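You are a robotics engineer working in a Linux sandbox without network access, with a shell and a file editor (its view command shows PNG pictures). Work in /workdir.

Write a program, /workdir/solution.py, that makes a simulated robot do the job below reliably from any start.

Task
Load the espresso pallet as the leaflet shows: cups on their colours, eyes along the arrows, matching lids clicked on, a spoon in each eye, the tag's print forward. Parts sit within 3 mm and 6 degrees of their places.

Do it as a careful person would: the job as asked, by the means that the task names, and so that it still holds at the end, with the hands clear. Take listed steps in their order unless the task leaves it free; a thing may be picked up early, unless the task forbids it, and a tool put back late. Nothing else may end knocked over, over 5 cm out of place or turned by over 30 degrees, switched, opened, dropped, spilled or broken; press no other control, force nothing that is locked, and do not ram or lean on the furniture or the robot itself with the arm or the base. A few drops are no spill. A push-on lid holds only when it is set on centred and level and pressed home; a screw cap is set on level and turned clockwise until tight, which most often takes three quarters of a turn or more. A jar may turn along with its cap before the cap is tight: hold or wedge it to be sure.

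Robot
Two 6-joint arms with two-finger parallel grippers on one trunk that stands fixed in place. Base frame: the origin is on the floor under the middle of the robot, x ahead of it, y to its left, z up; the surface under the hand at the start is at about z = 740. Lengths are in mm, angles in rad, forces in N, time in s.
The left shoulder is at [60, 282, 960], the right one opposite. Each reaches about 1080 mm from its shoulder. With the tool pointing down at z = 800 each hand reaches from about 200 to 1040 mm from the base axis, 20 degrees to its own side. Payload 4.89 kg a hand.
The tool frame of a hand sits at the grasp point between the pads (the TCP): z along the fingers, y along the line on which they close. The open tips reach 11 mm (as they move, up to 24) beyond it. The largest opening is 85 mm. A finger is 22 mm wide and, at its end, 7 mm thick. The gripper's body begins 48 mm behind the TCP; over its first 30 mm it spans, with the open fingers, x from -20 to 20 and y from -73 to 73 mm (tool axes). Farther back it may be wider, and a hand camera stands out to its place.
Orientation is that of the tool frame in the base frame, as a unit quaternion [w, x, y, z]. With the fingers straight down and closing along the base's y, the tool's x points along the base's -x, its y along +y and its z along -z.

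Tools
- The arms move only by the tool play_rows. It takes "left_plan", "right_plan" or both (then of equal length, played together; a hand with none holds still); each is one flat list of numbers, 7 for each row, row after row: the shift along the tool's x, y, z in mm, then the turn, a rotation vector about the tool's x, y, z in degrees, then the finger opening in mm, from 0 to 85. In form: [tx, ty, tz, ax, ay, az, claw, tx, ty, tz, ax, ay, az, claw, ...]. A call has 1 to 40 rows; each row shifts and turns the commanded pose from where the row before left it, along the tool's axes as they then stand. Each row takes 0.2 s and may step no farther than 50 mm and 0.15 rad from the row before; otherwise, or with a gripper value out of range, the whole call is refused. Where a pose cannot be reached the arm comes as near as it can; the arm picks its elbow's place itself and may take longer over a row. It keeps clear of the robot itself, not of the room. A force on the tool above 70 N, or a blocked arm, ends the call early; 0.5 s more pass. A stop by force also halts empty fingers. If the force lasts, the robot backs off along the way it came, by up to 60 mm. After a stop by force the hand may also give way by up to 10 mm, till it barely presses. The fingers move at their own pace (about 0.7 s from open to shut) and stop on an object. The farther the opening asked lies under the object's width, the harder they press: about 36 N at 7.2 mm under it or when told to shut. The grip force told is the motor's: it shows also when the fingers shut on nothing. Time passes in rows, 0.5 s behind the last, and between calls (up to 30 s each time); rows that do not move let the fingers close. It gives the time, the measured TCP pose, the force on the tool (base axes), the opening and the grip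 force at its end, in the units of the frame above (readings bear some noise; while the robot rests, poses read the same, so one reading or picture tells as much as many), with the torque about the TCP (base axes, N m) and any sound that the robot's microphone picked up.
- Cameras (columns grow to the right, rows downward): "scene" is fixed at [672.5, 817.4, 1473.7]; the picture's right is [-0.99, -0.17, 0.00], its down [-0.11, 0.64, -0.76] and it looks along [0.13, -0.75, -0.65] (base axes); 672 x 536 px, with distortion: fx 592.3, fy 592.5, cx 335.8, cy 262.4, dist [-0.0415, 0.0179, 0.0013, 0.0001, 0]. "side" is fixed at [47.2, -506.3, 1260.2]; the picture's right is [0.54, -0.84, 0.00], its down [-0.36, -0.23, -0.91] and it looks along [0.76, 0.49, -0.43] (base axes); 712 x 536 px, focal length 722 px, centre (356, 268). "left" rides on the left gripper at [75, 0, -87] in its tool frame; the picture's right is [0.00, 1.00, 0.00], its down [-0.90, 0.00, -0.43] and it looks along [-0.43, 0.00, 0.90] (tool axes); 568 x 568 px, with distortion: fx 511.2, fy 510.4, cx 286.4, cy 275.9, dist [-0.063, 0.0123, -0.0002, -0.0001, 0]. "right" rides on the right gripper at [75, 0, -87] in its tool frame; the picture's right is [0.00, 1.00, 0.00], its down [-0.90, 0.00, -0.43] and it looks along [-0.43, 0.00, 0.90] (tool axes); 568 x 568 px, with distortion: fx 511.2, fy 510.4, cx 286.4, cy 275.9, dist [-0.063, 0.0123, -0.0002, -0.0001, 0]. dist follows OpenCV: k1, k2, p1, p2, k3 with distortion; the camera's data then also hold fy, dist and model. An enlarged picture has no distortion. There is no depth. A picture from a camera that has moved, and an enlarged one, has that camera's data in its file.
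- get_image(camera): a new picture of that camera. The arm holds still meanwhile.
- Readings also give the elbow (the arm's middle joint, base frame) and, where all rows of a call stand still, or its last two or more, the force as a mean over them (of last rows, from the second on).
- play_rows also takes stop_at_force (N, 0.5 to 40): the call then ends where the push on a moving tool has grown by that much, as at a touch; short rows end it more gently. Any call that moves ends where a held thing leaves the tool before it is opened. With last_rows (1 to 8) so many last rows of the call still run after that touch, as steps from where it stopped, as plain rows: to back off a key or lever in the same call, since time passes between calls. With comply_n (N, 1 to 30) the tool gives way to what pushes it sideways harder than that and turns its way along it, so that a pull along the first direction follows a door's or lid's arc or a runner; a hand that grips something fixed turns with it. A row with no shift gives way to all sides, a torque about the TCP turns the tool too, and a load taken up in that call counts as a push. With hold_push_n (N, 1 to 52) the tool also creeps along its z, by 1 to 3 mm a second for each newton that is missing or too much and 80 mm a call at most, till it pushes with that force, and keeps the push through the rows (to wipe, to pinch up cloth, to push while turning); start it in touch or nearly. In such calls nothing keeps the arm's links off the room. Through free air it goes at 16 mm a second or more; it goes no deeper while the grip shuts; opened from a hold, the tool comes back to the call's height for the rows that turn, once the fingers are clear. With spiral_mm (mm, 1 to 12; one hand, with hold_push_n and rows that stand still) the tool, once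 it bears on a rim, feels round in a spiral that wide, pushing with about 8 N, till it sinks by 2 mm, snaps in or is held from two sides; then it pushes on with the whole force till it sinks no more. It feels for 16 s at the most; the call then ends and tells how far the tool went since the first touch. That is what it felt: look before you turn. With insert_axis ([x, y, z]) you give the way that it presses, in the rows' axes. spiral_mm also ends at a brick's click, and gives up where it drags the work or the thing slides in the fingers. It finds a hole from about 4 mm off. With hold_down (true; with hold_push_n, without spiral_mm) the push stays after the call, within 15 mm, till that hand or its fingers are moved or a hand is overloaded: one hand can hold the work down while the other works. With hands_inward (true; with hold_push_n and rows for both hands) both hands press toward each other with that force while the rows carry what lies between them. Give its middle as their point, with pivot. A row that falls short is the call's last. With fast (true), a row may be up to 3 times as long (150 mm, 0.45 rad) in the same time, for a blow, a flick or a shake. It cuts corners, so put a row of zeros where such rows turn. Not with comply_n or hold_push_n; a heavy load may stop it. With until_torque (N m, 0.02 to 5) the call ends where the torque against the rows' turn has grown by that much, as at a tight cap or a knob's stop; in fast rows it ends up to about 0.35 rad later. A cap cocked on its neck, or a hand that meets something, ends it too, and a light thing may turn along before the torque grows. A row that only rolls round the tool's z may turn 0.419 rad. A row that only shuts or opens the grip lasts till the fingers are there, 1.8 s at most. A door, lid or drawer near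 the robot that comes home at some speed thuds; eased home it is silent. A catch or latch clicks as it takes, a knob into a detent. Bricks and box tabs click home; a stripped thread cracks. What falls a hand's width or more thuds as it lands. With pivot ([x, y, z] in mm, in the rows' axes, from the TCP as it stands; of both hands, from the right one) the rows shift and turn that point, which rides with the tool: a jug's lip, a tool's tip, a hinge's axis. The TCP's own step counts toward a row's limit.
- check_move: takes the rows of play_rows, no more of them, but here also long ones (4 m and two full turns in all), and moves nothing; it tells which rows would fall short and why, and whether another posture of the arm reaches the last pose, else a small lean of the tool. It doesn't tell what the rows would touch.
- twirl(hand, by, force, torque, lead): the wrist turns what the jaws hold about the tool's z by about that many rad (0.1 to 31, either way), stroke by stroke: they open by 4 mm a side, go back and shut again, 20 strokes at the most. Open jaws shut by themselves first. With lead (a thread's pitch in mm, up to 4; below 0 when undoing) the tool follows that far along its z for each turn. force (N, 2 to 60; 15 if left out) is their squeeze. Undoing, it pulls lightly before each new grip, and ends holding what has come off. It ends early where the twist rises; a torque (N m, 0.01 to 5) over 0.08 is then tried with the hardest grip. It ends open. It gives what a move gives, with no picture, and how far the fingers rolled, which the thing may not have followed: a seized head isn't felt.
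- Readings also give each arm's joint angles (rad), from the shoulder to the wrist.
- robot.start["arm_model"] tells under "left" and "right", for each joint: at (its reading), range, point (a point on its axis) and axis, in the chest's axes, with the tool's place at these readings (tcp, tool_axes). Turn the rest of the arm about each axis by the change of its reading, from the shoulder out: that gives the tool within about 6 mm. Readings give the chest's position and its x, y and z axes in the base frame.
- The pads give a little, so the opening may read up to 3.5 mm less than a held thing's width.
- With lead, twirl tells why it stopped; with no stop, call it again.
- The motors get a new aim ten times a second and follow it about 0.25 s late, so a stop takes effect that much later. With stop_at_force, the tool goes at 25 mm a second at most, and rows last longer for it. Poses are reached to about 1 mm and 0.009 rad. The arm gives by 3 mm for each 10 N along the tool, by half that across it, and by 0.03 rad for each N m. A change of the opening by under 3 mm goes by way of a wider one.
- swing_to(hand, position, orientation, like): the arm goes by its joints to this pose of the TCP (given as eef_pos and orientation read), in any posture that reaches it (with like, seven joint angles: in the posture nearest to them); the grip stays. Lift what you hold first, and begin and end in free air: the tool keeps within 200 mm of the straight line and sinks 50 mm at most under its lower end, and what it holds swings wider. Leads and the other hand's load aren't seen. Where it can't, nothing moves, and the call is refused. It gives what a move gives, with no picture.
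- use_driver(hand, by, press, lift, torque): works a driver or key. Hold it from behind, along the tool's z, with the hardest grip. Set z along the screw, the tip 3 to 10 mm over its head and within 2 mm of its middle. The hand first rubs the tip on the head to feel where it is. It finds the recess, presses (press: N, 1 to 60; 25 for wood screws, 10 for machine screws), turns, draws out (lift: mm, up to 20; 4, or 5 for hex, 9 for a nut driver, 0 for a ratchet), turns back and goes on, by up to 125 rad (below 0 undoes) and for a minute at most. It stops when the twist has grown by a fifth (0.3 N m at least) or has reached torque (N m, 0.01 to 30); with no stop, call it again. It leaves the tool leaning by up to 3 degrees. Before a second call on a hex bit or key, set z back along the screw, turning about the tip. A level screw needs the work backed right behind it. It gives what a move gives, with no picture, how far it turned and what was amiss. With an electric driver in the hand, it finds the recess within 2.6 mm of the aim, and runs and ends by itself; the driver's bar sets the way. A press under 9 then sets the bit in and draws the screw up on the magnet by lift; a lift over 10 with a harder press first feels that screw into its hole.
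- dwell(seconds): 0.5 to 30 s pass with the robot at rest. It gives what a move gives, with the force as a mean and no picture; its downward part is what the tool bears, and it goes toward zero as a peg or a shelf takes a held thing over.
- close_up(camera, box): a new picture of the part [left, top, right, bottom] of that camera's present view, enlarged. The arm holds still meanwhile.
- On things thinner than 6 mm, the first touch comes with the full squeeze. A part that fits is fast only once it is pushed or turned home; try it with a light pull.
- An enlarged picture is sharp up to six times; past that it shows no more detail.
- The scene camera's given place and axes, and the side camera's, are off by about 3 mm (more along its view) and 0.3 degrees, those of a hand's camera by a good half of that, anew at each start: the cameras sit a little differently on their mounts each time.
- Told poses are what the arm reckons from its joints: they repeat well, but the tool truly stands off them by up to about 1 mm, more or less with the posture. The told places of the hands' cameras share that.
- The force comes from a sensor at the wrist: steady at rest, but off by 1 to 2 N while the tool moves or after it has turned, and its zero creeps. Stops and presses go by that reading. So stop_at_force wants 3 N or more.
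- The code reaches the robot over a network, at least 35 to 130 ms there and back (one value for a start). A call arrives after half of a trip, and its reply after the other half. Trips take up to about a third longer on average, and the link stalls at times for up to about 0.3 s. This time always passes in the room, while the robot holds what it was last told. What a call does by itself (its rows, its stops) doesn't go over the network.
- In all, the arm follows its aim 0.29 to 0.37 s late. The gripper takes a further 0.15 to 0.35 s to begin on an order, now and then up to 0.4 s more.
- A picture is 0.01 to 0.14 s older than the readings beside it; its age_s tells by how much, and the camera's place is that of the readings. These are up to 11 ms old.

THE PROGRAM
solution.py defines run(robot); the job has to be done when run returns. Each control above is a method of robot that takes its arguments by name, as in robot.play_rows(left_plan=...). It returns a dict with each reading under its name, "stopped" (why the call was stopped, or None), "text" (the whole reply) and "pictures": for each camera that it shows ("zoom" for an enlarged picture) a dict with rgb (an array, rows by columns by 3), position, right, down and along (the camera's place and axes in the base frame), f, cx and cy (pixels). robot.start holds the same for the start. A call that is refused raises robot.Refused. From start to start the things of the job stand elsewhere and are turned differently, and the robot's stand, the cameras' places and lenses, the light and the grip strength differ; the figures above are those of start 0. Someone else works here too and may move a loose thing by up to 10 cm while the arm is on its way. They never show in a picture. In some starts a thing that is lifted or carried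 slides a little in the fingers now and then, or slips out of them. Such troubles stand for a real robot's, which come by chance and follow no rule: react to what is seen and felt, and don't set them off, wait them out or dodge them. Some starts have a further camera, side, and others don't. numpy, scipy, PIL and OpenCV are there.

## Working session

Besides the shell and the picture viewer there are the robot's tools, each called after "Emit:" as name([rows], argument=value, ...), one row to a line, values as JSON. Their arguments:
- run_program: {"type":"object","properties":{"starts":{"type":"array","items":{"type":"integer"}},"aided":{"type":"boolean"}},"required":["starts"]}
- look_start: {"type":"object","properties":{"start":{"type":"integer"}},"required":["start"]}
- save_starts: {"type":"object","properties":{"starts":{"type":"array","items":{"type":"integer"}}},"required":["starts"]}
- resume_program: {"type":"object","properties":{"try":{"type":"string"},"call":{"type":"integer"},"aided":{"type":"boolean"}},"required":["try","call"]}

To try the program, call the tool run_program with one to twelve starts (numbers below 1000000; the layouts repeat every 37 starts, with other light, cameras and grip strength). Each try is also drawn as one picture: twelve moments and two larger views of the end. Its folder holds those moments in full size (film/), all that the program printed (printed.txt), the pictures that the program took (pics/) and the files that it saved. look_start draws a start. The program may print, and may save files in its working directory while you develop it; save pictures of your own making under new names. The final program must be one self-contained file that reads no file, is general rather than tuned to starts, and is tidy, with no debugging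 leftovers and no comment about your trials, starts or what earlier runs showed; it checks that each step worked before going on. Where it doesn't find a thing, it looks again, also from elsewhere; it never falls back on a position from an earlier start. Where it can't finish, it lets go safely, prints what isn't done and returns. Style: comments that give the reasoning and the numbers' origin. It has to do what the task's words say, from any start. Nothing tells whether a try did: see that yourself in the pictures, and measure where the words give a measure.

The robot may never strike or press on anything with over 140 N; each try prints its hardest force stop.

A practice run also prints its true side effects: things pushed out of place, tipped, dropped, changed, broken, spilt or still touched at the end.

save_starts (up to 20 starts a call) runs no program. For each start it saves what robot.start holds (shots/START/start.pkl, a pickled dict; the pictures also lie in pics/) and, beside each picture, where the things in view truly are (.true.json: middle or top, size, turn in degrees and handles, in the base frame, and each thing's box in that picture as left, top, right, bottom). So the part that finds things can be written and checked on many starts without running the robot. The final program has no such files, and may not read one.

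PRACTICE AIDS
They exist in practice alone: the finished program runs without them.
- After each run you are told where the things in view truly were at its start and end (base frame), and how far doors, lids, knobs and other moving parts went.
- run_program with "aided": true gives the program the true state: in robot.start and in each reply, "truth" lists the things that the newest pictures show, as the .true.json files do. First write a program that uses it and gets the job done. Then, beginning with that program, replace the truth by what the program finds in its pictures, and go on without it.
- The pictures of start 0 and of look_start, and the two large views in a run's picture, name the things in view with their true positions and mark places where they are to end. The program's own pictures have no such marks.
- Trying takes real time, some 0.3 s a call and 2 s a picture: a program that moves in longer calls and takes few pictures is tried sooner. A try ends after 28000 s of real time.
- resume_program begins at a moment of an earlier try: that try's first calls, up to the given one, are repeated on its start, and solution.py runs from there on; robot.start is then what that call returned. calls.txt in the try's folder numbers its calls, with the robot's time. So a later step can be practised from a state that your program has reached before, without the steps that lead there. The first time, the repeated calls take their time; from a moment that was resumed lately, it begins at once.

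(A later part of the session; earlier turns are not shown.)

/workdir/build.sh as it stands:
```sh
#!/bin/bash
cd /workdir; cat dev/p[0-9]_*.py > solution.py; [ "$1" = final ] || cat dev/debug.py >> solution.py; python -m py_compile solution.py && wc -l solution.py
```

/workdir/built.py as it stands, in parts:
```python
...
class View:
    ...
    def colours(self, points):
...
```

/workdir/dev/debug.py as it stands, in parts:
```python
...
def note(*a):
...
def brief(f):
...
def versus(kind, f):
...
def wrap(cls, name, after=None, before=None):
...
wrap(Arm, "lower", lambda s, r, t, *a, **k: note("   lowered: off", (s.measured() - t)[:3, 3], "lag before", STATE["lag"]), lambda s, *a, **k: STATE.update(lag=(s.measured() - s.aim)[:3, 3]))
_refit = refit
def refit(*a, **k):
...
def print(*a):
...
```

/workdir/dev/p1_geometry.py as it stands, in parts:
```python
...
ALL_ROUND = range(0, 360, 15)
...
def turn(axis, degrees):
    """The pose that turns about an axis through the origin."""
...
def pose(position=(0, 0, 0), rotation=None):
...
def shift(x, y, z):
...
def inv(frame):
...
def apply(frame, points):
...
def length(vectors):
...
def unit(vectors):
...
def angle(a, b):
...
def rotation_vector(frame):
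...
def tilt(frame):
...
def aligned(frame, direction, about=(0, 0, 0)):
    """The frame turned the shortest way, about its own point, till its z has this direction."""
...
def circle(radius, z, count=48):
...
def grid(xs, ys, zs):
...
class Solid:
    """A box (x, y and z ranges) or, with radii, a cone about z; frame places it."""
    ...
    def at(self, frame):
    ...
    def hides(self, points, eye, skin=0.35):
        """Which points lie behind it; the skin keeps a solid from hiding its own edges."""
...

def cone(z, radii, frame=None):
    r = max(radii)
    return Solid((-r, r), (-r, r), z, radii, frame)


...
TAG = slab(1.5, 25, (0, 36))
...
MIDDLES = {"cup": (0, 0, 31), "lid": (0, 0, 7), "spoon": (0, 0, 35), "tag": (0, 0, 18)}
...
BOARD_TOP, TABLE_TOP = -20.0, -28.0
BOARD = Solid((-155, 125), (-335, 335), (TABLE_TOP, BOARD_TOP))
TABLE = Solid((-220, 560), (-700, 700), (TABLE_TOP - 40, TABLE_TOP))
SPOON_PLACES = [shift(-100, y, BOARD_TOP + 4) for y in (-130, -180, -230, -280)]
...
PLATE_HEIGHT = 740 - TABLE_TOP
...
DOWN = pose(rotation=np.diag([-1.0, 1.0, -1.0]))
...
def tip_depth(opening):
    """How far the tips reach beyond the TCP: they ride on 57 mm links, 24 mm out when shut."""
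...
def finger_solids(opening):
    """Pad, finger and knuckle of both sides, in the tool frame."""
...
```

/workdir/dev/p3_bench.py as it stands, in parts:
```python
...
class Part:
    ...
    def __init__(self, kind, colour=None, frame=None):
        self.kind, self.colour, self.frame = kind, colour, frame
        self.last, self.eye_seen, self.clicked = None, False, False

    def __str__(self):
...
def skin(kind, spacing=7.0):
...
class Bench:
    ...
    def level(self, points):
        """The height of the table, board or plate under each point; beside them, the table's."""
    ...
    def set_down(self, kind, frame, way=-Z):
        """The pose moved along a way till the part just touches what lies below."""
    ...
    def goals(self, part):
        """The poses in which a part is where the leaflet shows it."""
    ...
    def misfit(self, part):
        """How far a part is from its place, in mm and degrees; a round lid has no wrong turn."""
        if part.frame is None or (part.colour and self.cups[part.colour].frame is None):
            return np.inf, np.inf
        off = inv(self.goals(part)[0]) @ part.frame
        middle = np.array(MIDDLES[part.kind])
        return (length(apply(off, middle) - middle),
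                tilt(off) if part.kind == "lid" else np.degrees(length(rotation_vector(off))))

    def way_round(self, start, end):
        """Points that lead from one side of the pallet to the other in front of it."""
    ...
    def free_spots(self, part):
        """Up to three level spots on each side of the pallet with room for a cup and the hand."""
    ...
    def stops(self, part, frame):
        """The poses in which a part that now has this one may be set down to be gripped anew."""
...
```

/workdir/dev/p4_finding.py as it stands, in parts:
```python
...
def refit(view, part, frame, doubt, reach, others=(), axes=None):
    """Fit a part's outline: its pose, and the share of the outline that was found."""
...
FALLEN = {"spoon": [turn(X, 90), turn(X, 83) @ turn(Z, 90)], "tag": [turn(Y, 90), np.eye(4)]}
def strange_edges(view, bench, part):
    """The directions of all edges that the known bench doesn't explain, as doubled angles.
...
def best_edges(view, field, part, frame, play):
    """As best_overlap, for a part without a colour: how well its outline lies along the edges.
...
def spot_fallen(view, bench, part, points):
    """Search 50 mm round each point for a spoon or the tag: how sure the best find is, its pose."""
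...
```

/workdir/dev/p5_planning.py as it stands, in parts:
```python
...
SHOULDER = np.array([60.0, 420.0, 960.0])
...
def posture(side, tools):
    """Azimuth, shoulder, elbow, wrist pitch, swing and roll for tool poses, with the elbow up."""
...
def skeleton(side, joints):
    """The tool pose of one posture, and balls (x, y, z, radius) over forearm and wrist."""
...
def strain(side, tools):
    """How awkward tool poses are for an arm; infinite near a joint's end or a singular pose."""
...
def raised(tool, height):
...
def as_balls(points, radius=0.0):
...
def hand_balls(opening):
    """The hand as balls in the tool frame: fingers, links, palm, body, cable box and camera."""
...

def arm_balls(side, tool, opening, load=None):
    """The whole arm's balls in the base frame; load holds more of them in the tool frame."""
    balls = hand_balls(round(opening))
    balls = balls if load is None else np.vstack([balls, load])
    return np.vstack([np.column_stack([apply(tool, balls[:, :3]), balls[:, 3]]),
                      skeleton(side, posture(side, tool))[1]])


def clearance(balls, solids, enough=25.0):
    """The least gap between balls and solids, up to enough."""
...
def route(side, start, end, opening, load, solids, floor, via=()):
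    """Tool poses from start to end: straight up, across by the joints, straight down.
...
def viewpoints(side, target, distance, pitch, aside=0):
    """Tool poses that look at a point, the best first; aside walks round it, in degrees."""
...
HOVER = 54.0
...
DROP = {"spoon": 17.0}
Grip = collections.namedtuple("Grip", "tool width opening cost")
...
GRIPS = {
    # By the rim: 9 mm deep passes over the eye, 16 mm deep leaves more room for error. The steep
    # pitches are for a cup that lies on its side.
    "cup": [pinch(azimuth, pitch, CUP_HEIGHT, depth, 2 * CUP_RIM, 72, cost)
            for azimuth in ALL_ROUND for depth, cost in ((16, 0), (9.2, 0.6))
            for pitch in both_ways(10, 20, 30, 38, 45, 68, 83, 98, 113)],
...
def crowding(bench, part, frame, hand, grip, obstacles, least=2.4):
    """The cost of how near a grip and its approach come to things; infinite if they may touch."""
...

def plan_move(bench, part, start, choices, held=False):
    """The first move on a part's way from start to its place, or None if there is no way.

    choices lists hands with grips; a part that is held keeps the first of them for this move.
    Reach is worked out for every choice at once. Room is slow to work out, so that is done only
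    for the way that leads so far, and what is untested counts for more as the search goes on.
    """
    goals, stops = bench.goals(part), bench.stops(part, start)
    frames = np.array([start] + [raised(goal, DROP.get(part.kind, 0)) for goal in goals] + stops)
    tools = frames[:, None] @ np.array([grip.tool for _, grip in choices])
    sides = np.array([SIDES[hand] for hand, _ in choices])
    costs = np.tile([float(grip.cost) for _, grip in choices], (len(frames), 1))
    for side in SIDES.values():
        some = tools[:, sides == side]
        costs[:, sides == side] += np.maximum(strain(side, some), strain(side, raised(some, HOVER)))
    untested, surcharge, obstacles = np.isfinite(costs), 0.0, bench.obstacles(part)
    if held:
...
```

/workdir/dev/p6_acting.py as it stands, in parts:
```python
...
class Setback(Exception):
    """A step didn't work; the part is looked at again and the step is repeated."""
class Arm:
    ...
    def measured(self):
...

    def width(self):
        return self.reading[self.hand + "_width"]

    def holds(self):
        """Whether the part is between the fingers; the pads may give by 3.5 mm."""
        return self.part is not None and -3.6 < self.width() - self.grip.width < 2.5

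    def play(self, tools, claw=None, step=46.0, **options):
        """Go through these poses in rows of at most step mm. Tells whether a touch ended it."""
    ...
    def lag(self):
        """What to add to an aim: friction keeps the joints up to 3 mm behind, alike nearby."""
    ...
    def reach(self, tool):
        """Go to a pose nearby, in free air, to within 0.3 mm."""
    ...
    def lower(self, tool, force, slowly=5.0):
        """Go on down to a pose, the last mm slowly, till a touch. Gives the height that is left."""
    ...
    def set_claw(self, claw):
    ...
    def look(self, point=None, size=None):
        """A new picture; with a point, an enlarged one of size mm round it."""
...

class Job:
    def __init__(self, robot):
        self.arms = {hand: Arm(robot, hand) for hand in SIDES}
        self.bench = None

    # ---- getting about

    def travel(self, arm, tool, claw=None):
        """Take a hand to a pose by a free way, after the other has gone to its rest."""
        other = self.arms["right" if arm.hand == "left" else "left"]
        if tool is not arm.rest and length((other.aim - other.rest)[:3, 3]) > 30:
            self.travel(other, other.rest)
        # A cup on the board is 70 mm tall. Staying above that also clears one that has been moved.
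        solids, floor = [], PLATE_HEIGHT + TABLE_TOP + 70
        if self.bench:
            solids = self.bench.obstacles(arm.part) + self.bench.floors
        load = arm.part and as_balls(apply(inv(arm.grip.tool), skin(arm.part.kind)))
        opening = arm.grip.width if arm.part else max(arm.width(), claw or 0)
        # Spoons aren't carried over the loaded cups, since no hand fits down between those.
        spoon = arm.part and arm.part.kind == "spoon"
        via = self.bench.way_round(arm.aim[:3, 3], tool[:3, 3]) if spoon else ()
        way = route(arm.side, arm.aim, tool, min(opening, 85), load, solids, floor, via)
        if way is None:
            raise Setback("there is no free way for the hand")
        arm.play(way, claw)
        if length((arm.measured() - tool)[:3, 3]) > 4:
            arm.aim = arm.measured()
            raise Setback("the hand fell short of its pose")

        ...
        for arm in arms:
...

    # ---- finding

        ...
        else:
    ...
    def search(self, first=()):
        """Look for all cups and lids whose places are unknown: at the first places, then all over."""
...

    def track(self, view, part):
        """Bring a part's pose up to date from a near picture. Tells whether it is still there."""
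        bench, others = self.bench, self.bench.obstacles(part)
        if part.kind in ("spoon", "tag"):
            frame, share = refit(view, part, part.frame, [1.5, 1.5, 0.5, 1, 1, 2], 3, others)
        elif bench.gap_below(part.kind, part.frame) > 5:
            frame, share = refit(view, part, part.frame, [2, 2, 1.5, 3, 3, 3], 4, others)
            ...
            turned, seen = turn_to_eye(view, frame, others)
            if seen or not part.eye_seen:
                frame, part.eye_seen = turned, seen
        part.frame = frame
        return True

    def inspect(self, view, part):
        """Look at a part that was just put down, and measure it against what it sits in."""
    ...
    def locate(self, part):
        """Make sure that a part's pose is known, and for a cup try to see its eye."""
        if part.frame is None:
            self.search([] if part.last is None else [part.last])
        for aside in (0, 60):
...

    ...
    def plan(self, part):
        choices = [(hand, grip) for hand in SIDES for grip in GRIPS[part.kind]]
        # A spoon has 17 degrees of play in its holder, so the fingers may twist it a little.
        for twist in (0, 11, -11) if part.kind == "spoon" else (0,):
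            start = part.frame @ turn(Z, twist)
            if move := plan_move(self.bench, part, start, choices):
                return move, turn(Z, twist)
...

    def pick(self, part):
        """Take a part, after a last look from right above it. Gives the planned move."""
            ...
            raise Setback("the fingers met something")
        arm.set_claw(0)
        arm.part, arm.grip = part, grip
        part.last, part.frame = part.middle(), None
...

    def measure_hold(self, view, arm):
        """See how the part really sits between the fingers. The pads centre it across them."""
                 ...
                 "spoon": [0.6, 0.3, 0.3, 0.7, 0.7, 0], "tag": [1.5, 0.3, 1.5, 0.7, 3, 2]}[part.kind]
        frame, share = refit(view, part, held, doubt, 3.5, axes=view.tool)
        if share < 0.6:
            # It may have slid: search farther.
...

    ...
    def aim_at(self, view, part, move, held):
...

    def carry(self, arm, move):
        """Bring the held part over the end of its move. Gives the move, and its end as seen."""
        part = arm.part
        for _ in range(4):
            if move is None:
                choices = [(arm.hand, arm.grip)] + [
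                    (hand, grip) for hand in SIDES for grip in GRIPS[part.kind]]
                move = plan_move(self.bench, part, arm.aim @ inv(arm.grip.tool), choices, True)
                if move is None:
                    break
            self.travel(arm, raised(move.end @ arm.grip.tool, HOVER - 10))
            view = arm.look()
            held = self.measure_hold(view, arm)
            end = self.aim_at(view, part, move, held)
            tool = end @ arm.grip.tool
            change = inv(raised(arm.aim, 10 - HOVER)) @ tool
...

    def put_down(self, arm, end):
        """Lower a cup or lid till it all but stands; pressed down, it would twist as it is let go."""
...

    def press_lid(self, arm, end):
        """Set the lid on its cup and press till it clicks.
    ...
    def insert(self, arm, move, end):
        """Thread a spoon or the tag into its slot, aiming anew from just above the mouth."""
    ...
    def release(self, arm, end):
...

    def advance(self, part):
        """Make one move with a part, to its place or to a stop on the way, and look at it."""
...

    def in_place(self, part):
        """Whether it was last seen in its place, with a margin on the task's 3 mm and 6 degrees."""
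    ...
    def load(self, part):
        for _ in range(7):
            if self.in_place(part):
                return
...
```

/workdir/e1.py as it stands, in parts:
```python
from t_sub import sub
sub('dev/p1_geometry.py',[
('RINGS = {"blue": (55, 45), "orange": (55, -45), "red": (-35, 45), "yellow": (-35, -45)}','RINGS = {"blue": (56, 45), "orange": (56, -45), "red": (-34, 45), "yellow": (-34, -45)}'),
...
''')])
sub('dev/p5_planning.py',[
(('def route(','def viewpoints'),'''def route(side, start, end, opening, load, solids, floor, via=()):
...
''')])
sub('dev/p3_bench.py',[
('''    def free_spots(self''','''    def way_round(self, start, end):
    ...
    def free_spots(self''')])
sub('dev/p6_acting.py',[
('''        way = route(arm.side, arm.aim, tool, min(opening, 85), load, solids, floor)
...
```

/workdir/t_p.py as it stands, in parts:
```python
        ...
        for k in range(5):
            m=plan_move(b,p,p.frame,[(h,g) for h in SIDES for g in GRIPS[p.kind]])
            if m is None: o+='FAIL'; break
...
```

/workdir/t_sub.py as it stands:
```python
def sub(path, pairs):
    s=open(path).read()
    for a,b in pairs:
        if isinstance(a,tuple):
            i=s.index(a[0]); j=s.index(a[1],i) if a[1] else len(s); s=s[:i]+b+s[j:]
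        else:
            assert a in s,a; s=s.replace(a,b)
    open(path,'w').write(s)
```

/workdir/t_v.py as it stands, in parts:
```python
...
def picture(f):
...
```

```bash
cd /workdir && python - <<'E'
from t_sub import sub
sub('dev/p1_geometry.py',[
("TABLE = Solid((-220, 560)","TABLE = Solid((-231, 560)"),
('''def cone(z, radii, frame=None):''','''class Ball:
    def __init__(self, x, y, z, radius):
        self.centre, self.reach = np.array([x, y, z]), radius

    def distance(self, points):
        return length(points - self.centre) - self.reach


def cone(z, radii, frame=None):'''),
])
sub('dev/p3_bench.py',[
('''        self.last, self.eye_seen, self.clicked = None, False, False
''','''        self.eye_seen = self.clicked = False
        # Where it was lost, and from where it was last seen if it is a fallen spoon or tag.
        self.last = self.seen_from = None
'''),
])
open('dev/p4_finding.py','a').write('''

def refind_fallen(view, bench, part):
    """Fit a fallen part anew. The last picture left its distance and its slope open."""
    field, others = strange_edges(view, bench, part), bench.obstacles(part)
    sight = aligned(np.eye(4), part.middle() - part.seen_from)
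    finds = []
    for farther in (0, -8, 8, -18, 18):
        for roll in (0, 90, 270) if part.kind == "spoon" else (0,):
            start = pose(farther * sight[:3, 2]) @ part.frame @ turn(Z, roll)
            frame, share = refit(view, part, start, [1, 1, 6, 10, 10, 2], 5, others, sight)
            # Nothing lies under the table's top or the board's; the plate stands on feet.
            if all(floor.distance(apply(frame, MIDDLES[part.kind])) > -3 for floor in bench.floors[:2]):
                finds.append((share * best_edges(view, field, part, frame, 1)[0], frame))
    return max(finds, key=lambda find: find[0], default=(0.0, None))


def read_tag(view, frame):
    """A fallen tag's pose with its faces and its top told apart by the print.

    The upper line is the longer one. A tag that shows its blank back has fallen forward.
    """
    if apply(inv(frame), view.eye)[0] > 0:
        frame = frame @ turn(Z, 180)
    points = grid([-1.5], np.arange(-21, 21.1, 0.5), np.arange(4, 32.1, 0.5))
    grey = view.colours(apply(frame, points)).min(1)
    ink = grey > 1.25 * np.median(grey) + 0.05
    ends = ink & (np.abs(points[:, 1]) > 13)
    if ends.mean() > 0.012 and 0.04 < ink.mean() < 0.35:
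        upright = points[ends, 2].mean() > points[ink, 2].mean()
    else:
        frame = frame @ turn(Z, 180)
        upright = frame[2, 2] > frame[0, 2] / 2
    return frame if upright else frame @ shift(0, 0, TAG.high[2]) @ turn(X, 180)
''')
sub('dev/p5_planning.py',[
('''def arm_balls(side, tool, opening, load=None):
    """The whole arm's balls in the base frame; load holds more of them in the tool frame."""
    balls = hand_balls(round(opening))
    balls = balls if load is None else np.vstack([balls, load])
    return np.vstack([np.column_stack([apply(tool, balls[:, :3]), balls[:, 3]]),
                      skeleton(side, posture(side, tool))[1]])
''','''def placed(frame, balls):
    return np.column_stack([apply(frame, balls[:, :3]), balls[:, 3]])


def arm_balls(side, tool, opening, load=None):
    """The whole arm's balls in the base frame; load holds more of them in the tool frame."""
    balls = hand_balls(round(opening))
    balls = balls if load is None else np.vstack([balls, load])
    return np.vstack([placed(tool, balls), skeleton(side, posture(side, tool))[1]])


def as_solids(balls, tool, opening):
    """A hand or a whole arm as an obstacle to the other."""
    return ([Ball(*ball) for ball in balls if ball[3] > 0]
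            + [solid.at(tool) for solid in finger_solids(opening)])
'''),
])
open('dev/p5_planning.py','a').write('''

# ---------------------------------------------------------------- taking up what has fallen

# Where along a fallen part the pads may close, leaving its top to the other hand, and the cost.
FLOOR_GRIPS = {"spoon": {22: 0, 14: 0.1, 30: 0.1, 6: 0.5}, "tag": {-1: 0, -5: 0.5}}


def floor_grip(bench, part, along, yaw, cost=0.0):
    """A grip from straight above across a fallen part, with the tips down on what it lies on."""
    frame, spoon = part.frame, part.kind == "spoon"
    width, opening = (6, 17) if spoon else (50, 60)
    point = apply(frame, along * Z)
    across = np.cross(Z, frame[:3, 2]) if spoon else frame[:3, 1]
    tool = pose(point) @ turn(Z, np.degrees(np.arctan2(-across[0], across[1])) + yaw) @ DOWN
    floor = bench.level(apply(tool, grid([-11, 11], [-opening / 2 - 7, opening / 2 + 7], [0]))).max()
    # Two pictures give the part's height to about 5 mm.
    if floor > point[2] + 7 or tilt(frame) < 35 or tilt(frame) > 145:
        cost = np.inf
    tips = max(floor + 1, point[2] - 16)
    return Grip(inv(frame) @ raised(tool, tips + tip_depth(width) - point[2]), width, opening, cost)


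def plan_floor_grip(bench, part):
    """The best hand, place along the part and yaw for a floor grip; None if none has room."""
    options = {}
    for along, cost in FLOOR_GRIPS[part.kind].items():
        # The closing pads turn a spoon that lies askew between them.
        for yaw in (0, 180, 15, 195, -15, 165) if part.kind == "spoon" else (0, 180):
            grip = floor_grip(bench, part, along, yaw, cost + 0.5 * (yaw % 180 > 0))
            tool = part.frame @ grip.tool
            for hand, side in SIDES.items():
                total = grip.cost + max(strain(side, tool), strain(side, raised(tool, HOVER)))
                if np.isfinite(total):
                    options[hand, along, yaw] = total + crowding(
                        bench, part, part.frame, hand, grip, bench.obstacles(part))
    best = min(options, key=options.get, default=None)
    return best if best and np.isfinite(options[best]) else None


def plan_drag(bench, part):
    """How shut fingers can draw a fallen part into the open: hand, tool pose and shift, or None."""
    obstacles = bench.obstacles(part)
    solids, points = bench.floors[1:] + obstacles, apply(part.frame, skin(part.kind))

    def gaps(step):
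        return np.array([solid.distance(points + step).min() for solid in solids])

    steps = [step for far in (65, 35) for step in circle(far, 0, 24)
             if bench.floors[0].distance((points + step) * (1, 1, 0) + bench.floors[0].centre * Z).max() < -15
             and all((gaps(share * step) > np.minimum(gaps(0), 4) - 2).all() for share in (0.15, 0.3, 0.5, 0.75, 1))]
    # The part's upper side, its middle first, since a pull there turns it least.
    top = part.middle() + np.outer([0, -12, 12, -27, 27], part.frame[:3, 2] * (1, 1, 0)) * (
        1 if part.kind == "spoon" else 0.5)
    top[:, 2] = [points[length((points - point)[:, :2]) < 6, 2].max() for point in top]
    presses = [(hand, pose(point) @ turn(Z, yaw) @ turn(Y, -pitch) @ DOWN
                @ shift(-9 * np.sign(pitch), 0, -tip_depth(0)))
               for pitch in both_ways(15, 30) for point in top for hand in SIDES for yaw in ALL_ROUND]

    def has_room(hand, tool, steps):
        tools = np.array([pose(step) @ tool for step in steps])
        return np.isfinite(strain(SIDES[hand], tools)).all() and all(
            clearance(balls, obstacles, 9) > 4 and clearance(balls, bench.floors, 1) > -4
            for balls in (arm_balls(SIDES[hand], tool, 0) for tool in tools))

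    steps.sort(key=lambda step: -gaps(step)[1:].min())
    for hand, tool in presses:
        if has_room(hand, tool, np.outer([0, 0.3, 1], HOVER * Z)):
            for step in steps[:4]:
                if has_room(hand, tool, np.outer([0.3, 0.6, 1], step)):
                    return hand, tool, step
    return None


# How far back along its fingers a hand waits before a hand-over and withdraws after it.
STAND_OFF = 120.0


def backed(tool, distance):
    return tool @ shift(0, 0, -distance)


def hands_clear(grip, other):
    """Whether two grips on one part leave each other room, also while the hands come and go."""
    balls = np.vstack([placed(backed(other.tool, back), hand_balls(other.opening)) for back in (0, 30, 60)])
    tools = [backed(grip.tool, back) for back in (0, 30, 60)]
    return all(clearance(balls, as_solids(placed(tool, hand_balls(grip.opening)), tool, grip.opening)) > 2
               for tool in tools)


def plan_meeting(bench, part, hand, grip):
    """Where a hand best passes a part to the other: its tool pose and the other's grip, or None.

    Neither hand can point sideways, so they lean 45 degrees each and form a V.
    """
    side, options = SIDES[hand], []
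    # Over open board, should the part fall again.
    places = np.vstack([grid([-130], np.arange(-100, 151, 50), [125]), grid([-50, 0], [-200, 200], [125])])
    vees = np.array([bench.pallet @ pose(place) @ turn(Z, yaw) @ turn(Y, -pitch)
                     for place in places for yaw in range(-45, 46, 15) for pitch in (0, 15)])
    for other in GRIPS[part.kind]:
        mine, theirs = grip.tool[:3, 2], other.tool[:3, 2]
        if theirs[2] < -0.999 and 60 < angle(mine, theirs) < 110 and hands_clear(grip, other):
            up, left = -unit(mine + theirs), side * unit(theirs - mine)
            frames = vees @ inv(pose(MIDDLES[part.kind], np.column_stack([np.cross(left, up), left, up])))
            costs = sum(strain(side, backed(frames @ grip.tool, back))
                        + strain(-side, backed(frames @ other.tool, back)) for back in (0, STAND_OFF))
            options += [(cost, frame, other) for cost, frame in zip(costs, frames) if np.isfinite(cost)]
    for _, frame, other in sorted(options, key=lambda option: option[0]):
        balls = np.vstack([arm_balls(whose, backed(frame @ hold.tool, back), hold.opening)
                           for whose, hold in ((side, grip), (-side, other)) for back in (0, STAND_OFF)])
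        if clearance(balls, bench.obstacles(part) + bench.floors) > 20:
            return frame @ grip.tool, other
    return None
''')
sub('dev/p6_acting.py',[
('''        return self.part is not None and -3.6 < self.width() - self.grip.width < 2.5
''','''        return self.part is not None and (
            max(self.grip.width - 3.6, 0.8) < self.width() < self.grip.width + 2.5)
'''),
(('''    def travel(self, arm''','''    # ---- finding'''),'''    def other(self, arm):
        return self.arms["right" if arm.hand == "left" else "left"]

    def travel(self, arm, tool, claw=None, meet=False):
        """Take a hand to a pose by a free way. The other goes to its rest, unless they meet."""
        other = self.other(arm)
        if not meet and tool is not arm.rest and not other.resting():
            self.travel(other, other.rest)
        solids = as_solids(arm_balls(other.side, other.aim, other.claw), other.aim, other.claw)
        if self.bench:
            solids += self.bench.obstacles(arm.part) + self.bench.floors
        load = arm.part and as_balls(apply(inv(arm.grip.tool), skin(arm.part.kind)))
        opening = arm.grip.width if arm.part else max(arm.width(), claw or 0)
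        # Spoons aren't carried over the loaded cups, since no hand fits down between those.
        spoon = arm.part and arm.part.kind == "spoon"
        via = self.bench.way_round(arm.aim[:3, 3], tool[:3, 3]) if spoon else ()
        # A cup on the board is 70 mm tall. Staying above that also clears one that has been moved.
        way = route(arm.side, arm.aim, tool, min(opening, 85), load, solids,
                    PLATE_HEIGHT + TABLE_TOP + 70, via)
        if way is None:
            raise Setback("there is no free way for the hand")
        arm.play(way, claw)
        if length((arm.measured() - tool)[:3, 3]) > 4:
            arm.aim = arm.measured()
            raise Setback("the hand fell short of its pose")

    def view_of(self, point, distance, pitch, aside=0):
        """Look at a point with the arm that is better placed for it."""
        solids = self.bench.obstacles() + self.bench.floors if self.bench else []
        # An arm that is out already keeps the work up to 60 mm across the middle.
        for arm in sorted(self.arms.values(), key=lambda arm: 120 * arm.resting() - arm.side * point[1]):
            for tool in viewpoints(arm.side, point, distance, pitch, aside):
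                if clearance(arm_balls(arm.side, tool, 85), solids) > 20:
                    self.travel(arm, tool, 85)
                    return arm.look()
        raise Setback("the place can't be looked at")

'''),
('''    def width(self):''','''    def resting(self):
        return length((self.aim - self.rest)[:3, 3]) < 30

    def width(self):'''),
('''    def track(self, view, part):
        """Bring a part's pose up to date from a near picture. Tells whether it is still there."""
        bench, others = self.bench, self.bench.obstacles(part)
        if part.kind in ("spoon", "tag"):
            frame, share = refit(view, part, part.frame, [1.5, 1.5, 0.5, 1, 1, 2], 3, others)
''','''    def search_fallen(self, part):
        """Look for a spoon or the tag: where it was lost, then farther off and from other sides."""
        bench = self.bench
        places = sorted((apply(bench.pallet, (x, y, 0)) for x, y in FALL_SURVEY),
                        key=lambda place: length(place - part.last))
        looks = [(part.last, 0, 0), (part.last, 30, 50), (part.last, 30, -50)] + [
            (place, pitch, aside) for pitch, aside in ((0, 0), (30, 50), (30, -50)) for place in places]
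        for place, pitch, aside in looks:
            view = self.view_of(place, 320, pitch, aside)
            # It may just have dropped into a slot.
            frame, share = max((refit(view, part, slot, [1, 1, 0.5, 1, 1, 2], 2, bench.obstacles(part))
                                for slot in bench.goals(part) + bench.stops(part, None)),
                               key=lambda find: find[1])
            if share > 0.7:
                part.frame, part.seen_from = frame, None
                if self.track(self.view_of(part.middle(), 200, 35, 20), part):
                    return
            # True finds score 0.3 to 0.9 and shadows up to 0.35, so a second picture decides.
            sure, frame = spot_fallen(view, bench, part, place + grid([0, -90, 90], [0, -90, 90], [0]))
            if sure > 0.27:
                part.frame, part.seen_from = frame, view.eye
                if self.track(self.view_of(part.middle(), 220, 30, best_side(bench, part)), part):
                    return

    def track(self, view, part):
        """Bring a part's pose up to date from a near picture. Tells whether it is still there."""
        bench, others = self.bench, self.bench.obstacles(part)
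        if part.seen_from is not None:
            share, frame = refind_fallen(view, bench, part)
            part.seen_from = view.eye
            if part.kind == "tag" and share > 0:
                frame = read_tag(view, frame)
        elif part.kind in FALLEN:
            frame, share = refit(view, part, part.frame, [1.5, 1.5, 0.5, 1, 1, 2], 3, others)
'''),
('''        if part.frame is None:
            self.search([] if''','''        if part.frame is None and part.kind in FALLEN:
            self.search_fallen(part)
        elif part.frame is None:
            self.search([] if'''),
('''class Job:''','''FALL_SURVEY = [(-140, 0), (-120, 220), (-120, -220), (50, 170), (50, -170), (150, 0), (0, 380), (0, -380)]


class Job:'''),
(('''        arm.set_claw(0)
        arm.part, arm.grip = part, grip''','''    def measure_hold'''),'''        self.grasp(arm, part, grip)
        return move

    def grasp(self, arm, part, grip):
        frame = part.frame
        arm.set_claw(0)
        if grip.width == 6 and arm.width() < 4:
            # The handle is 6 by 2 mm: this spoon lies on its edge.
            grip = grip._replace(width=2)
        arm.part, arm.grip = part, grip
        part.last, part.frame = part.middle(), None
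        if not arm.holds():
            raise Setback("the fingers missed it")
        arm.play([raised(arm.aim, HOVER)], step=20)
        if not arm.holds():
            part.frame = frame
            raise Setback("it slipped out as it was lifted")
        part.seen_from = None

    def pick_up(self, part):
        """Take up a fallen spoon or tag. It is only 2 to 3 mm thick, so the tips feel for the floor."""
        choice = plan_floor_grip(self.bench, part)
        if choice is None:
            self.drag(part)
            raise Setback("it lay too close to something and was drawn away")
        arm, grip = self.arms[choice[0]], floor_grip(self.bench, part, *choice[1:])
        planned = part.frame @ grip.tool
        self.travel(arm, raised(planned, HOVER), grip.opening)
        if not self.track(arm.look(), part):
            raise Setback("it is no longer where it was")
        grip = floor_grip(self.bench, part, *choice[1:])
        tool = part.frame @ grip.tool
        change = inv(planned) @ tool
        if (length(change[:3, 3]) > 15 or length(rotation_vector(change)) > 0.25 or np.isinf(
                grip.cost + crowding(self.bench, part, part.frame, arm.hand, grip, self.bench.obstacles(part), 1))):
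            raise Setback("it lies otherwise than it seemed")
        arm.play([arm.lag() @ raised(tool, HOVER - 14), arm.lag() @ raised(tool, 18)], step=20)
        # The tips move forward as they close.
        closing = tip_depth(grip.width) - tip_depth(grip.opening)
        if arm.lower(raised(tool, -4 - closing), 3, slowly=7) > 7:
            raise Setback("the fingers met something")
        arm.play([raised(arm.aim, closing)])
        self.grasp(arm, part, grip._replace(tool=inv(part.frame) @ arm.measured()))
        if part.kind == "spoon":
            # The pads have turned the spoon square to them, with its faces or its edges on them.
            axis = unit(inv(grip.tool)[:3, 2] * (1, 0, 1))
            rotation = np.column_stack([Y, np.cross(axis, Y), axis])
            held = pose(apply(inv(arm.grip.tool), choice[1] * Z) * (1, 0, 1), rotation)
            arm.grip = arm.grip._replace(tool=inv(held @ shift(0, 0, -choice[1]) @ turn(Z, 90 * (arm.grip.width == 2))))

    def drag(self, part):
        """Press lightly on a fallen part with the shut fingers, and draw it to where there's room."""
        plan = plan_drag(self.bench, part)
        if plan is None:
            raise Setback("no finger gets at it")
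        arm, (_, tool, step) = self.arms[plan[0]], plan
        self.travel(arm, raised(tool, HOVER), 0)
        arm.play([arm.lag() @ raised(tool, 18)], step=20)
        part.last, part.frame = part.middle() + step, None
        arm.lower(raised(tool, -8), 3, slowly=14)
        arm.play([raised(arm.aim, -0.8), pose(step) @ raised(arm.aim, -0.8)], step=6)
        arm.play([raised(arm.aim, HOVER)], step=20)

    def hand_over(self, giver):
        """Pass a part to the other hand, which takes it by its top as it would take it standing."""
        part, taker = giver.part, self.other(giver)
        held = giver.aim @ inv(giver.grip.tool)
        view = giver.look()
        frame, share = refit(view, part, view.tool @ inv(giver.grip.tool), [3, 0.3, 2, 2, 3, 1], 4, axes=view.tool)
        giver.grip = giver.grip._replace(tool=inv(frame) @ view.tool)
        plan = plan_meeting(self.bench, part, giver.hand, giver.grip)
        if plan is None:
            raise Setback("it can neither be set down nor handed over as it is held")
        tool, grip = plan
        self.travel(giver, tool)
        held = giver.measured() @ inv(giver.grip.tool)
        self.travel(taker, backed(held @ grip.tool, STAND_OFF), grip.opening, meet=True)
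        taker.play([backed(held @ grip.tool, 45)], step=25)
        view = taker.look(apply(held, MIDDLES[part.kind]), 100)
        frame, share = see_offered(view, part, giver.measured(), giver.grip)
        tool = frame @ grip.tool
        taker.reach(backed(tool, 30))
        taker.play([taker.lag() @ tool], step=4, stop_at_force=5)
        taker.set_claw(0)
        taker.part, taker.grip, giver.part = part, grip, None
        giver.set_claw(giver.grip.opening)
        giver.play([backed(giver.aim, STAND_OFF)], step=20)
        if not taker.holds():
            raise Setback("it fell between the hands")

'''),
('''            if seen or not part.eye_seen:
                frame, part.eye_seen = turned, seen
        arm.grip = arm''','''            if seen:
                frame, part.eye_seen = turned, True
        arm.grip = arm'''),
])
open('dev/p4_finding.py','a').write('''

def see_offered(view, part, tool, grip):
    """Fit a part in the other hand, which could hardly see how it slopes or which way it faces."""
    fingers = [solid.at(tool) for solid in finger_solids(grip.width)]
    tips = tool @ shift(0, 0, tip_depth(grip.width))
    starts = [tips @ turn(Y, slope) @ inv(tips) @ tool @ inv(grip.tool) @ turn(Z, flip)
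              for slope in (0, -7, 7) for flip in ((0, 180) if part.kind == "spoon" else (0,))]
    return max((refit(view, part, start, [1.5, 1.5, 3, 2, 5, 1], 4, fingers, tool) for start in starts),
               key=lambda find: find[1])


def best_side(bench, part):
    """From which side, in degrees round it, a second look shows the most of a fallen part."""
    points, middle = apply(part.frame, skin(part.kind)), part.middle()
    way = middle - SHOULDER * (1, np.sign(middle[1]), 1)

    def worth(aside):
        eye = middle + apply(turn(Z, np.degrees(np.arctan2(way[1], way[0])) + aside), (-110, 0, 190))
        hidden = np.any([solid.hides(points, eye) for solid in bench.obstacles(part)], 0)
        return min(angle(eye - middle, part.seen_from - middle), 25) / 25 - 2 * hidden.mean() - abs(aside) / 500

    return max((0, 40, -40, 80, -80), key=worth)
''')
sub('dev/debug.py',[
('''_refit = refit''','''wrap(Job, "hand_over", lambda s, r, a: note("HANDED", s.other(a).part, "w", s.other(a).width()))
def spy_on(name, show):
    old = globals()[name]
    def new(*a, **k):
        t0 = time.process_time(); r = old(*a, **k); note(name, show(r, *a), "cpu %.1f" % (time.process_time() - t0)); return r
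    globals()[name] = new
spy_on("spot_fallen", lambda r, v, b, p, pts: f"{p} {r[0]:.2f} {brief(r[1])} {versus(p.kind, r[1])}")
spy_on("refind_fallen", lambda r, v, b, p: f"{p} {r[0]:.2f} {brief(r[1])} {versus(p.kind, r[1])}")
spy_on("plan_floor_grip", lambda r, *a: r)
spy_on("plan_drag", lambda r, *a: r and (r[0], brief(r[1]), r[2]))
spy_on("plan_meeting", lambda r, *a: r and brief(r[0]))
spy_on("see_offered", lambda r, v, p, t, g: f"share {r[1]:.2f} moved {brief(g.tool @ inv(t) @ r[0])} {versus(p.kind, r[0])}")
_refit = refit'''),
])
E
cat > s2.py <<'E'
def test(job):
    b = job.bench
    part = b.spoons[0]; part.last = np.array([665., 120, 768]); part.frame = None
    for p in b.spoons[1:]: p.frame = None
    job.locate(part)
    job.pick_up(part)
    giver = next(a for a in job.arms.values() if a.part)
    job.hand_over(giver)
    job.load(part)
    part = b.spoons[2]; part.last = np.array([813., -146, 768])
    job.locate(part)
    job.drag(part)
    job.locate(part)
E
cat mk.py | head -12; grep -c . runs/012_start48/calls.txt; tail -3 runs/012_start48/calls.txt | cut -c1-100
```

```text
# mk.py RUN CALL script : solution.py that resumes with the state of RUN at CALL and runs test(job)
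import sys,pickle,glob,base64,json,os,subprocess
run,call,script=sys.argv[1],int(sys.argv[2]),sys.argv[3]
subprocess.run(['./build.sh'])
vs=pickle.load(open(f'runs/{run}/views.pkl','rb'))
mounts={v['hand']:v['mount'] for v in vs}
if os.path.exists(f'runs/{run}/states.pkl'):
    b=[s for s in pickle.load(open(f'runs/{run}/states.pkl','rb')) if s['call']<=call][-1]
    mounts=b['mounts']
else: b=[v for v in vs if v['call']>=call and v['bench']][0]['bench']
lens={h:json.load(open(f'runs/{run}/pics/000_{h}.json')) for h in ('left','right')}
def plain(o):
229
227 464.9 s get_image
228 467.9 s play_rows
229 467.9 s get_image
```

```bash
cd /workdir && python - <<'E'
from t_sub import sub
sub('dev/p6_acting.py',[
(('''    def hand_over(self, giver):''','''    def measure_hold'''),'''    def hand_over(self, giver):
        """Pass a part to the other hand, which takes it by its top as it would take it standing."""
        part, taker = giver.part, self.other(giver)
        self.measure_hold(giver.look(), giver)
        plan = plan_meeting(self.bench, part, giver.hand, giver.grip)
        if plan is None:
            raise Setback("it can neither be set down nor handed over as it is held")
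        tool, grip = plan
        self.travel(giver, tool)
        held = giver.measured() @ inv(giver.grip.tool)
        self.travel(taker, backed(held @ grip.tool, STAND_OFF), grip.opening, meet=True)
        try:
            taker.play([backed(held @ grip.tool, 45)], step=25)
            view = taker.look(apply(held, MIDDLES[part.kind]), 100)
            frame, share = see_offered(view, part, giver.measured(), giver.grip)
            giver.grip = giver.grip._replace(tool=inv(frame) @ giver.measured())
            grip = min((other for other in GRIPS[part.kind]),
                       key=lambda other: length(rotation_vector(inv(view.tool) @ frame @ other.tool)))
            if share < 0.4 or not hands_clear(giver.grip, grip):
                raise Setback("it isn't held out as it seemed")
            taker.reach(backed(frame @ grip.tool, 30))
            if taker.play([taker.lag() @ frame @ grip.tool], step=4, stop_at_force=5):
                raise Setback("the other hand met something")
            taker.set_claw(0)
            taker.part, taker.grip = part, grip
            if not taker.holds():
                taker.part = None
                raise Setback("the other hand missed it")
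            giver.part = None
        finally:
            empty = taker if giver.part else giver
            empty.set_claw(empty.grip.opening if empty is giver else grip.opening)
            empty.play([backed(empty.aim, STAND_OFF)], step=20)

'''),
('''        frame, share = refit(view, part, held, doubt, 3.5, axes=view.tool)
''','''        if abs(arm.grip.tool[2, 2]) < 0.7 and part.kind in FALLEN:
            doubt = [3, 0.3, 2, 2, 3, 1]
        frame, share = refit(view, part, held, doubt, 3.5, axes=view.tool)
'''),
(('''    def carry(self, arm, move):''','''    def put_down'''),'''    def carry(self, arm, move):
        """Bring the held part over the end of its move. Gives that end as it is seen from there."""
        part = arm.part
        self.travel(arm, raised(move.end @ arm.grip.tool, HOVER - 10))
        view = arm.look()
        end = self.aim_at(view, part, move, self.measure_hold(view, arm))
        tool = end @ arm.grip.tool
        _, _, elbow, _, _, roll = posture(arm.side, tool)
        if (length(rotation_vector(inv(arm.aim) @ tool)) > 0.2 or elbow < 0.2 or abs(roll) > 3.03
                or np.isinf(crowding(self.bench, part, end, arm.hand, arm.grip,
                                     self.bench.obstacles(part), 0))):
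            raise Setback("it sits otherwise in the hand than it seemed")
        return end

'''),
('''        for _ in range(4):
            arm.play([arm.lag() @ raised(end @ arm.grip.tool, depth + rise) for rise in (12, 6)], step=15)
            view = arm.look(end[:3, 3] + (depth + 12) * Z, 100)
''','''        # The tag's black edge doesn't show against the slot's mouth, so it is looked at higher up.
        rise = depth + (6 if part.kind == "spoon" else 26)
        for _ in range(4):
            arm.play([arm.lag() @ raised(end @ arm.grip.tool, rise + more) for more in (6, 0)], step=15)
            view = arm.look(end[:3, 3] + (rise + 6) * Z, 100)
'''),
(('''    def advance(self, part):''','''    def in_place'''),'''    def set_aside(self, arm):
        """Put the held part down on a free spot, turned as it is."""
        part, frame = arm.part, arm.aim @ inv(arm.grip.tool)
        ends = [self.bench.set_down(part.kind, pose(spot - frame[:3, 3]) @ frame)
                for spot in self.bench.free_spots(part)]
        if not ends:
            raise Setback("there is no free spot for it")
        end = min(ends, key=lambda end: strain(arm.side, end @ arm.grip.tool))
        self.travel(arm, raised(end @ arm.grip.tool, HOVER - 10))
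        self.put_down(arm, end)
        self.release(arm, end)
        if part.kind in FALLEN:
            part.last, part.frame = part.middle(), None

    def advance(self, part):
        """Make one move with a part, to its place or to a stop on the way, and look at it."""
        arm = next((arm for arm in self.arms.values() if arm.part), None)
        if arm is None:
            self.locate(part)
            if self.in_place(part):
                return
            if part.kind in FALLEN and tilt(part.frame) > 35:
                return self.pick_up(part)
            move = self.pick(part)
            arm = self.arms[move.hand]
        elif arm.part is not part:
            return self.set_aside(arm)
        else:
            move = plan_move(self.bench, part, arm.aim @ inv(arm.grip.tool), (arm.hand, arm.grip))
            if move is None:
                return self.hand_over(arm)
        end = self.carry(arm, move)
        if part.kind in ("spoon", "tag"):
            end = raised(self.insert(arm, move, end), -move.final * DROP.get(part.kind, 0))
        elif part.kind == "lid" and move.final:
            self.press_lid(arm, end)
        else:
            self.put_down(arm, end)
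        self.release(arm, end)
        arm.set_claw(70)
        self.inspect(arm.look(), part)

'''),
('''        choices = [(hand, grip) for hand in SIDES for grip in GRIPS[part.kind]]
        # A spoon has 17''','''        # A spoon has 17'''),
("plan_move(self.bench, part, start, choices):","plan_move(self.bench, part, start):"),
('''        for _ in range(7):
            if self.in_place(part):''','''        for _ in range(14):
            if self.in_place(part):'''),
])
sub('dev/p5_planning.py',[
('''def plan_move(bench, part, start, choices, held=False):''','''def plan_move(bench, part, start, held=None):'''),
('''    choices lists hands with grips; a part that is held keeps the first of them for this move.
''','''    A part that is held, by the hand and the grip given, keeps those for this move.
'''),
('''    goals, stops = bench.goals(part), bench.stops(part, start)
''','''    choices = [held] * bool(held) + [(hand, grip) for hand in SIDES for grip in GRIPS[part.kind]]
    goals, stops = bench.goals(part), bench.stops(part, start)
'''),
])
sub('dev/p3_bench.py',[
('''        """How far a part is from its place, in mm and degrees; a round lid has no wrong turn."""''',
'''        """How far a part is from its place, in mm and degrees. Lids and spoons have no wrong turn."""'''),
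('''tilt(off) if part.kind == "lid" else np.degrees''','''tilt(off) if part.kind in ("lid", "spoon") else np.degrees'''),
])
sub('t_p.py',[("plan_move(b,p,p.frame,[(h,g) for h in SIDES for g in GRIPS[p.kind]])","plan_move(b,p,p.frame)")])
E
cat > s2.py <<'E'
def test(job):
    b = job.bench
    b.pallet = b.pallet @ shift(-1, 0, 0)
    parts = b.spoons + [b.tag]
    for part, (x, y) in zip(parts, DROPS):
        part.last, part.frame = b.pallet[:3, 3] + (x, y, 0), None
    for part in parts:
        job.load(part)
E
(echo "DROPS=[(-150,106),(-150,-137),(-1,-161),(-45,-153),(-96,151)]"; cat s2.py) > s2a.py; python mk.py 010_start48 170 s2a.py
```

```text
2235 solution.py
```

Emit:
resume_program(try="012_start48", call=229, aided=true)

```text
start 48: the program ran to its end; ended at 1482 s after 337 calls; force stops 1, the hardest at 70 N; side effects: none; picture: runs/016_start48/film.png
truly, at the start (base frame, mm): espresso cup middle [825.0, 171.0, 779.0], turned -8.0 degrees; tasting spoon middle [715.0, -115.0, 787.0], turned -90.0 degrees; espresso cup middle [892.0, 406.0, 759.0], turned 163.0 degrees; tasting spoon middle [715.0, -165.0, 787.0], turned -90.0 degrees; espresso cup middle [675.0, 379.0, 771.0], turned 55.0 degrees; tasting spoon middle [715.0, -215.0, 787.0], turned -90.0 degrees; espresso cup middle [996.0, 308.0, 771.0], turned -114.0 degrees; tasting spoon middle [715.0, -265.0, 787.0], turned -90.0 degrees; batch tag middle [700.0, 235.0, 766.0], turned -90.0 degrees; espresso lid middle [604.0, -175.0, 747.0], turned 151.0 degrees; espresso lid middle [784.0, -394.0, 747.0], turned -15.0 degrees; espresso lid middle [929.0, -143.0, 755.0], turned -7.0 degrees; espresso lid middle [887.0, -303.0, 755.0], turned 93.0 degrees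; espresso pallet middle [815.0, 15.0, 765.0], turned -90.0 degrees; cup set board middle [800.0, 15.0, 768.0], turned -90.0 degrees
truly, at the end (base frame, mm): espresso cup middle [870.0, 69.0, 799.0], turned 89.0 degrees; tasting spoon middle [622.0, 97.0, 742.0], turned -51.0 degrees; espresso cup middle [871.0, -37.0, 799.0], turned -89.0 degrees; tasting spoon middle [780.0, -67.0, 809.0], turned -89.0 degrees; espresso cup middle [781.0, 68.0, 799.0], turned 90.0 degrees; tasting spoon middle [872.0, -67.0, 809.0], turned -89.0 degrees; espresso cup middle [781.0, -37.0, 799.0], turned -90.0 degrees; tasting spoon middle [781.0, 98.0, 809.0], turned 89.0 degrees; batch tag middle [726.0, 215.0, 749.0], turned -89.0 degrees; espresso lid middle [870.0, 60.0, 829.0], turned -165.0 degrees; espresso lid middle [871.0, -28.0, 829.0], turned 31.0 degrees; espresso lid middle [781.0, 59.0, 829.0], turned 8.0 degrees; espresso lid middle [781.0, -28.0, 829.0], turned 108.0 degrees; espresso pallet middle [815.0, 16.0, 765.0], turned -90.0 degrees; cup set board middle [800.0, 15.0, 768.0], turned -90.0 degrees; cup pallet leaflet middle [1096.0, -36.0, 873.0], turned -89.0 degrees
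[10] blue spoon: stopped in row 1 (left hand): the force on the tool passed its limit at 70 N (
[11] FAILED stopped in row 3 (left hand): the held thing left the tool; the commanded pose is now the 
[64] orange spoon: the hand fell short of its pose
[196] tag: it lay too close to something and was drawn away
[206] tag: it lay too close to something and was drawn away
[216] tag: the fingers missed it
[229] tag: it lay too close to something and was drawn away
[241] tag: it lay too close to something and was drawn away
[253] tag: it lay too close to something and was drawn away
[265] tag: it lay too close to something and was drawn away
[275] tag: it lay too close to something and was drawn away
[287] tag: it lay too close to something and was drawn away
[299] tag: it lay too close to something and was drawn away
[311] tag: it lay too close to something and was drawn away
[313] tag: the hand fell short of its pose
[324] tag: it lay too close to something and was drawn away
[336] tag: it lay too close to something and was drawn away
[337] FAILED the tag isn't in its place
calls 337 t 1482.4 cpu 387
```

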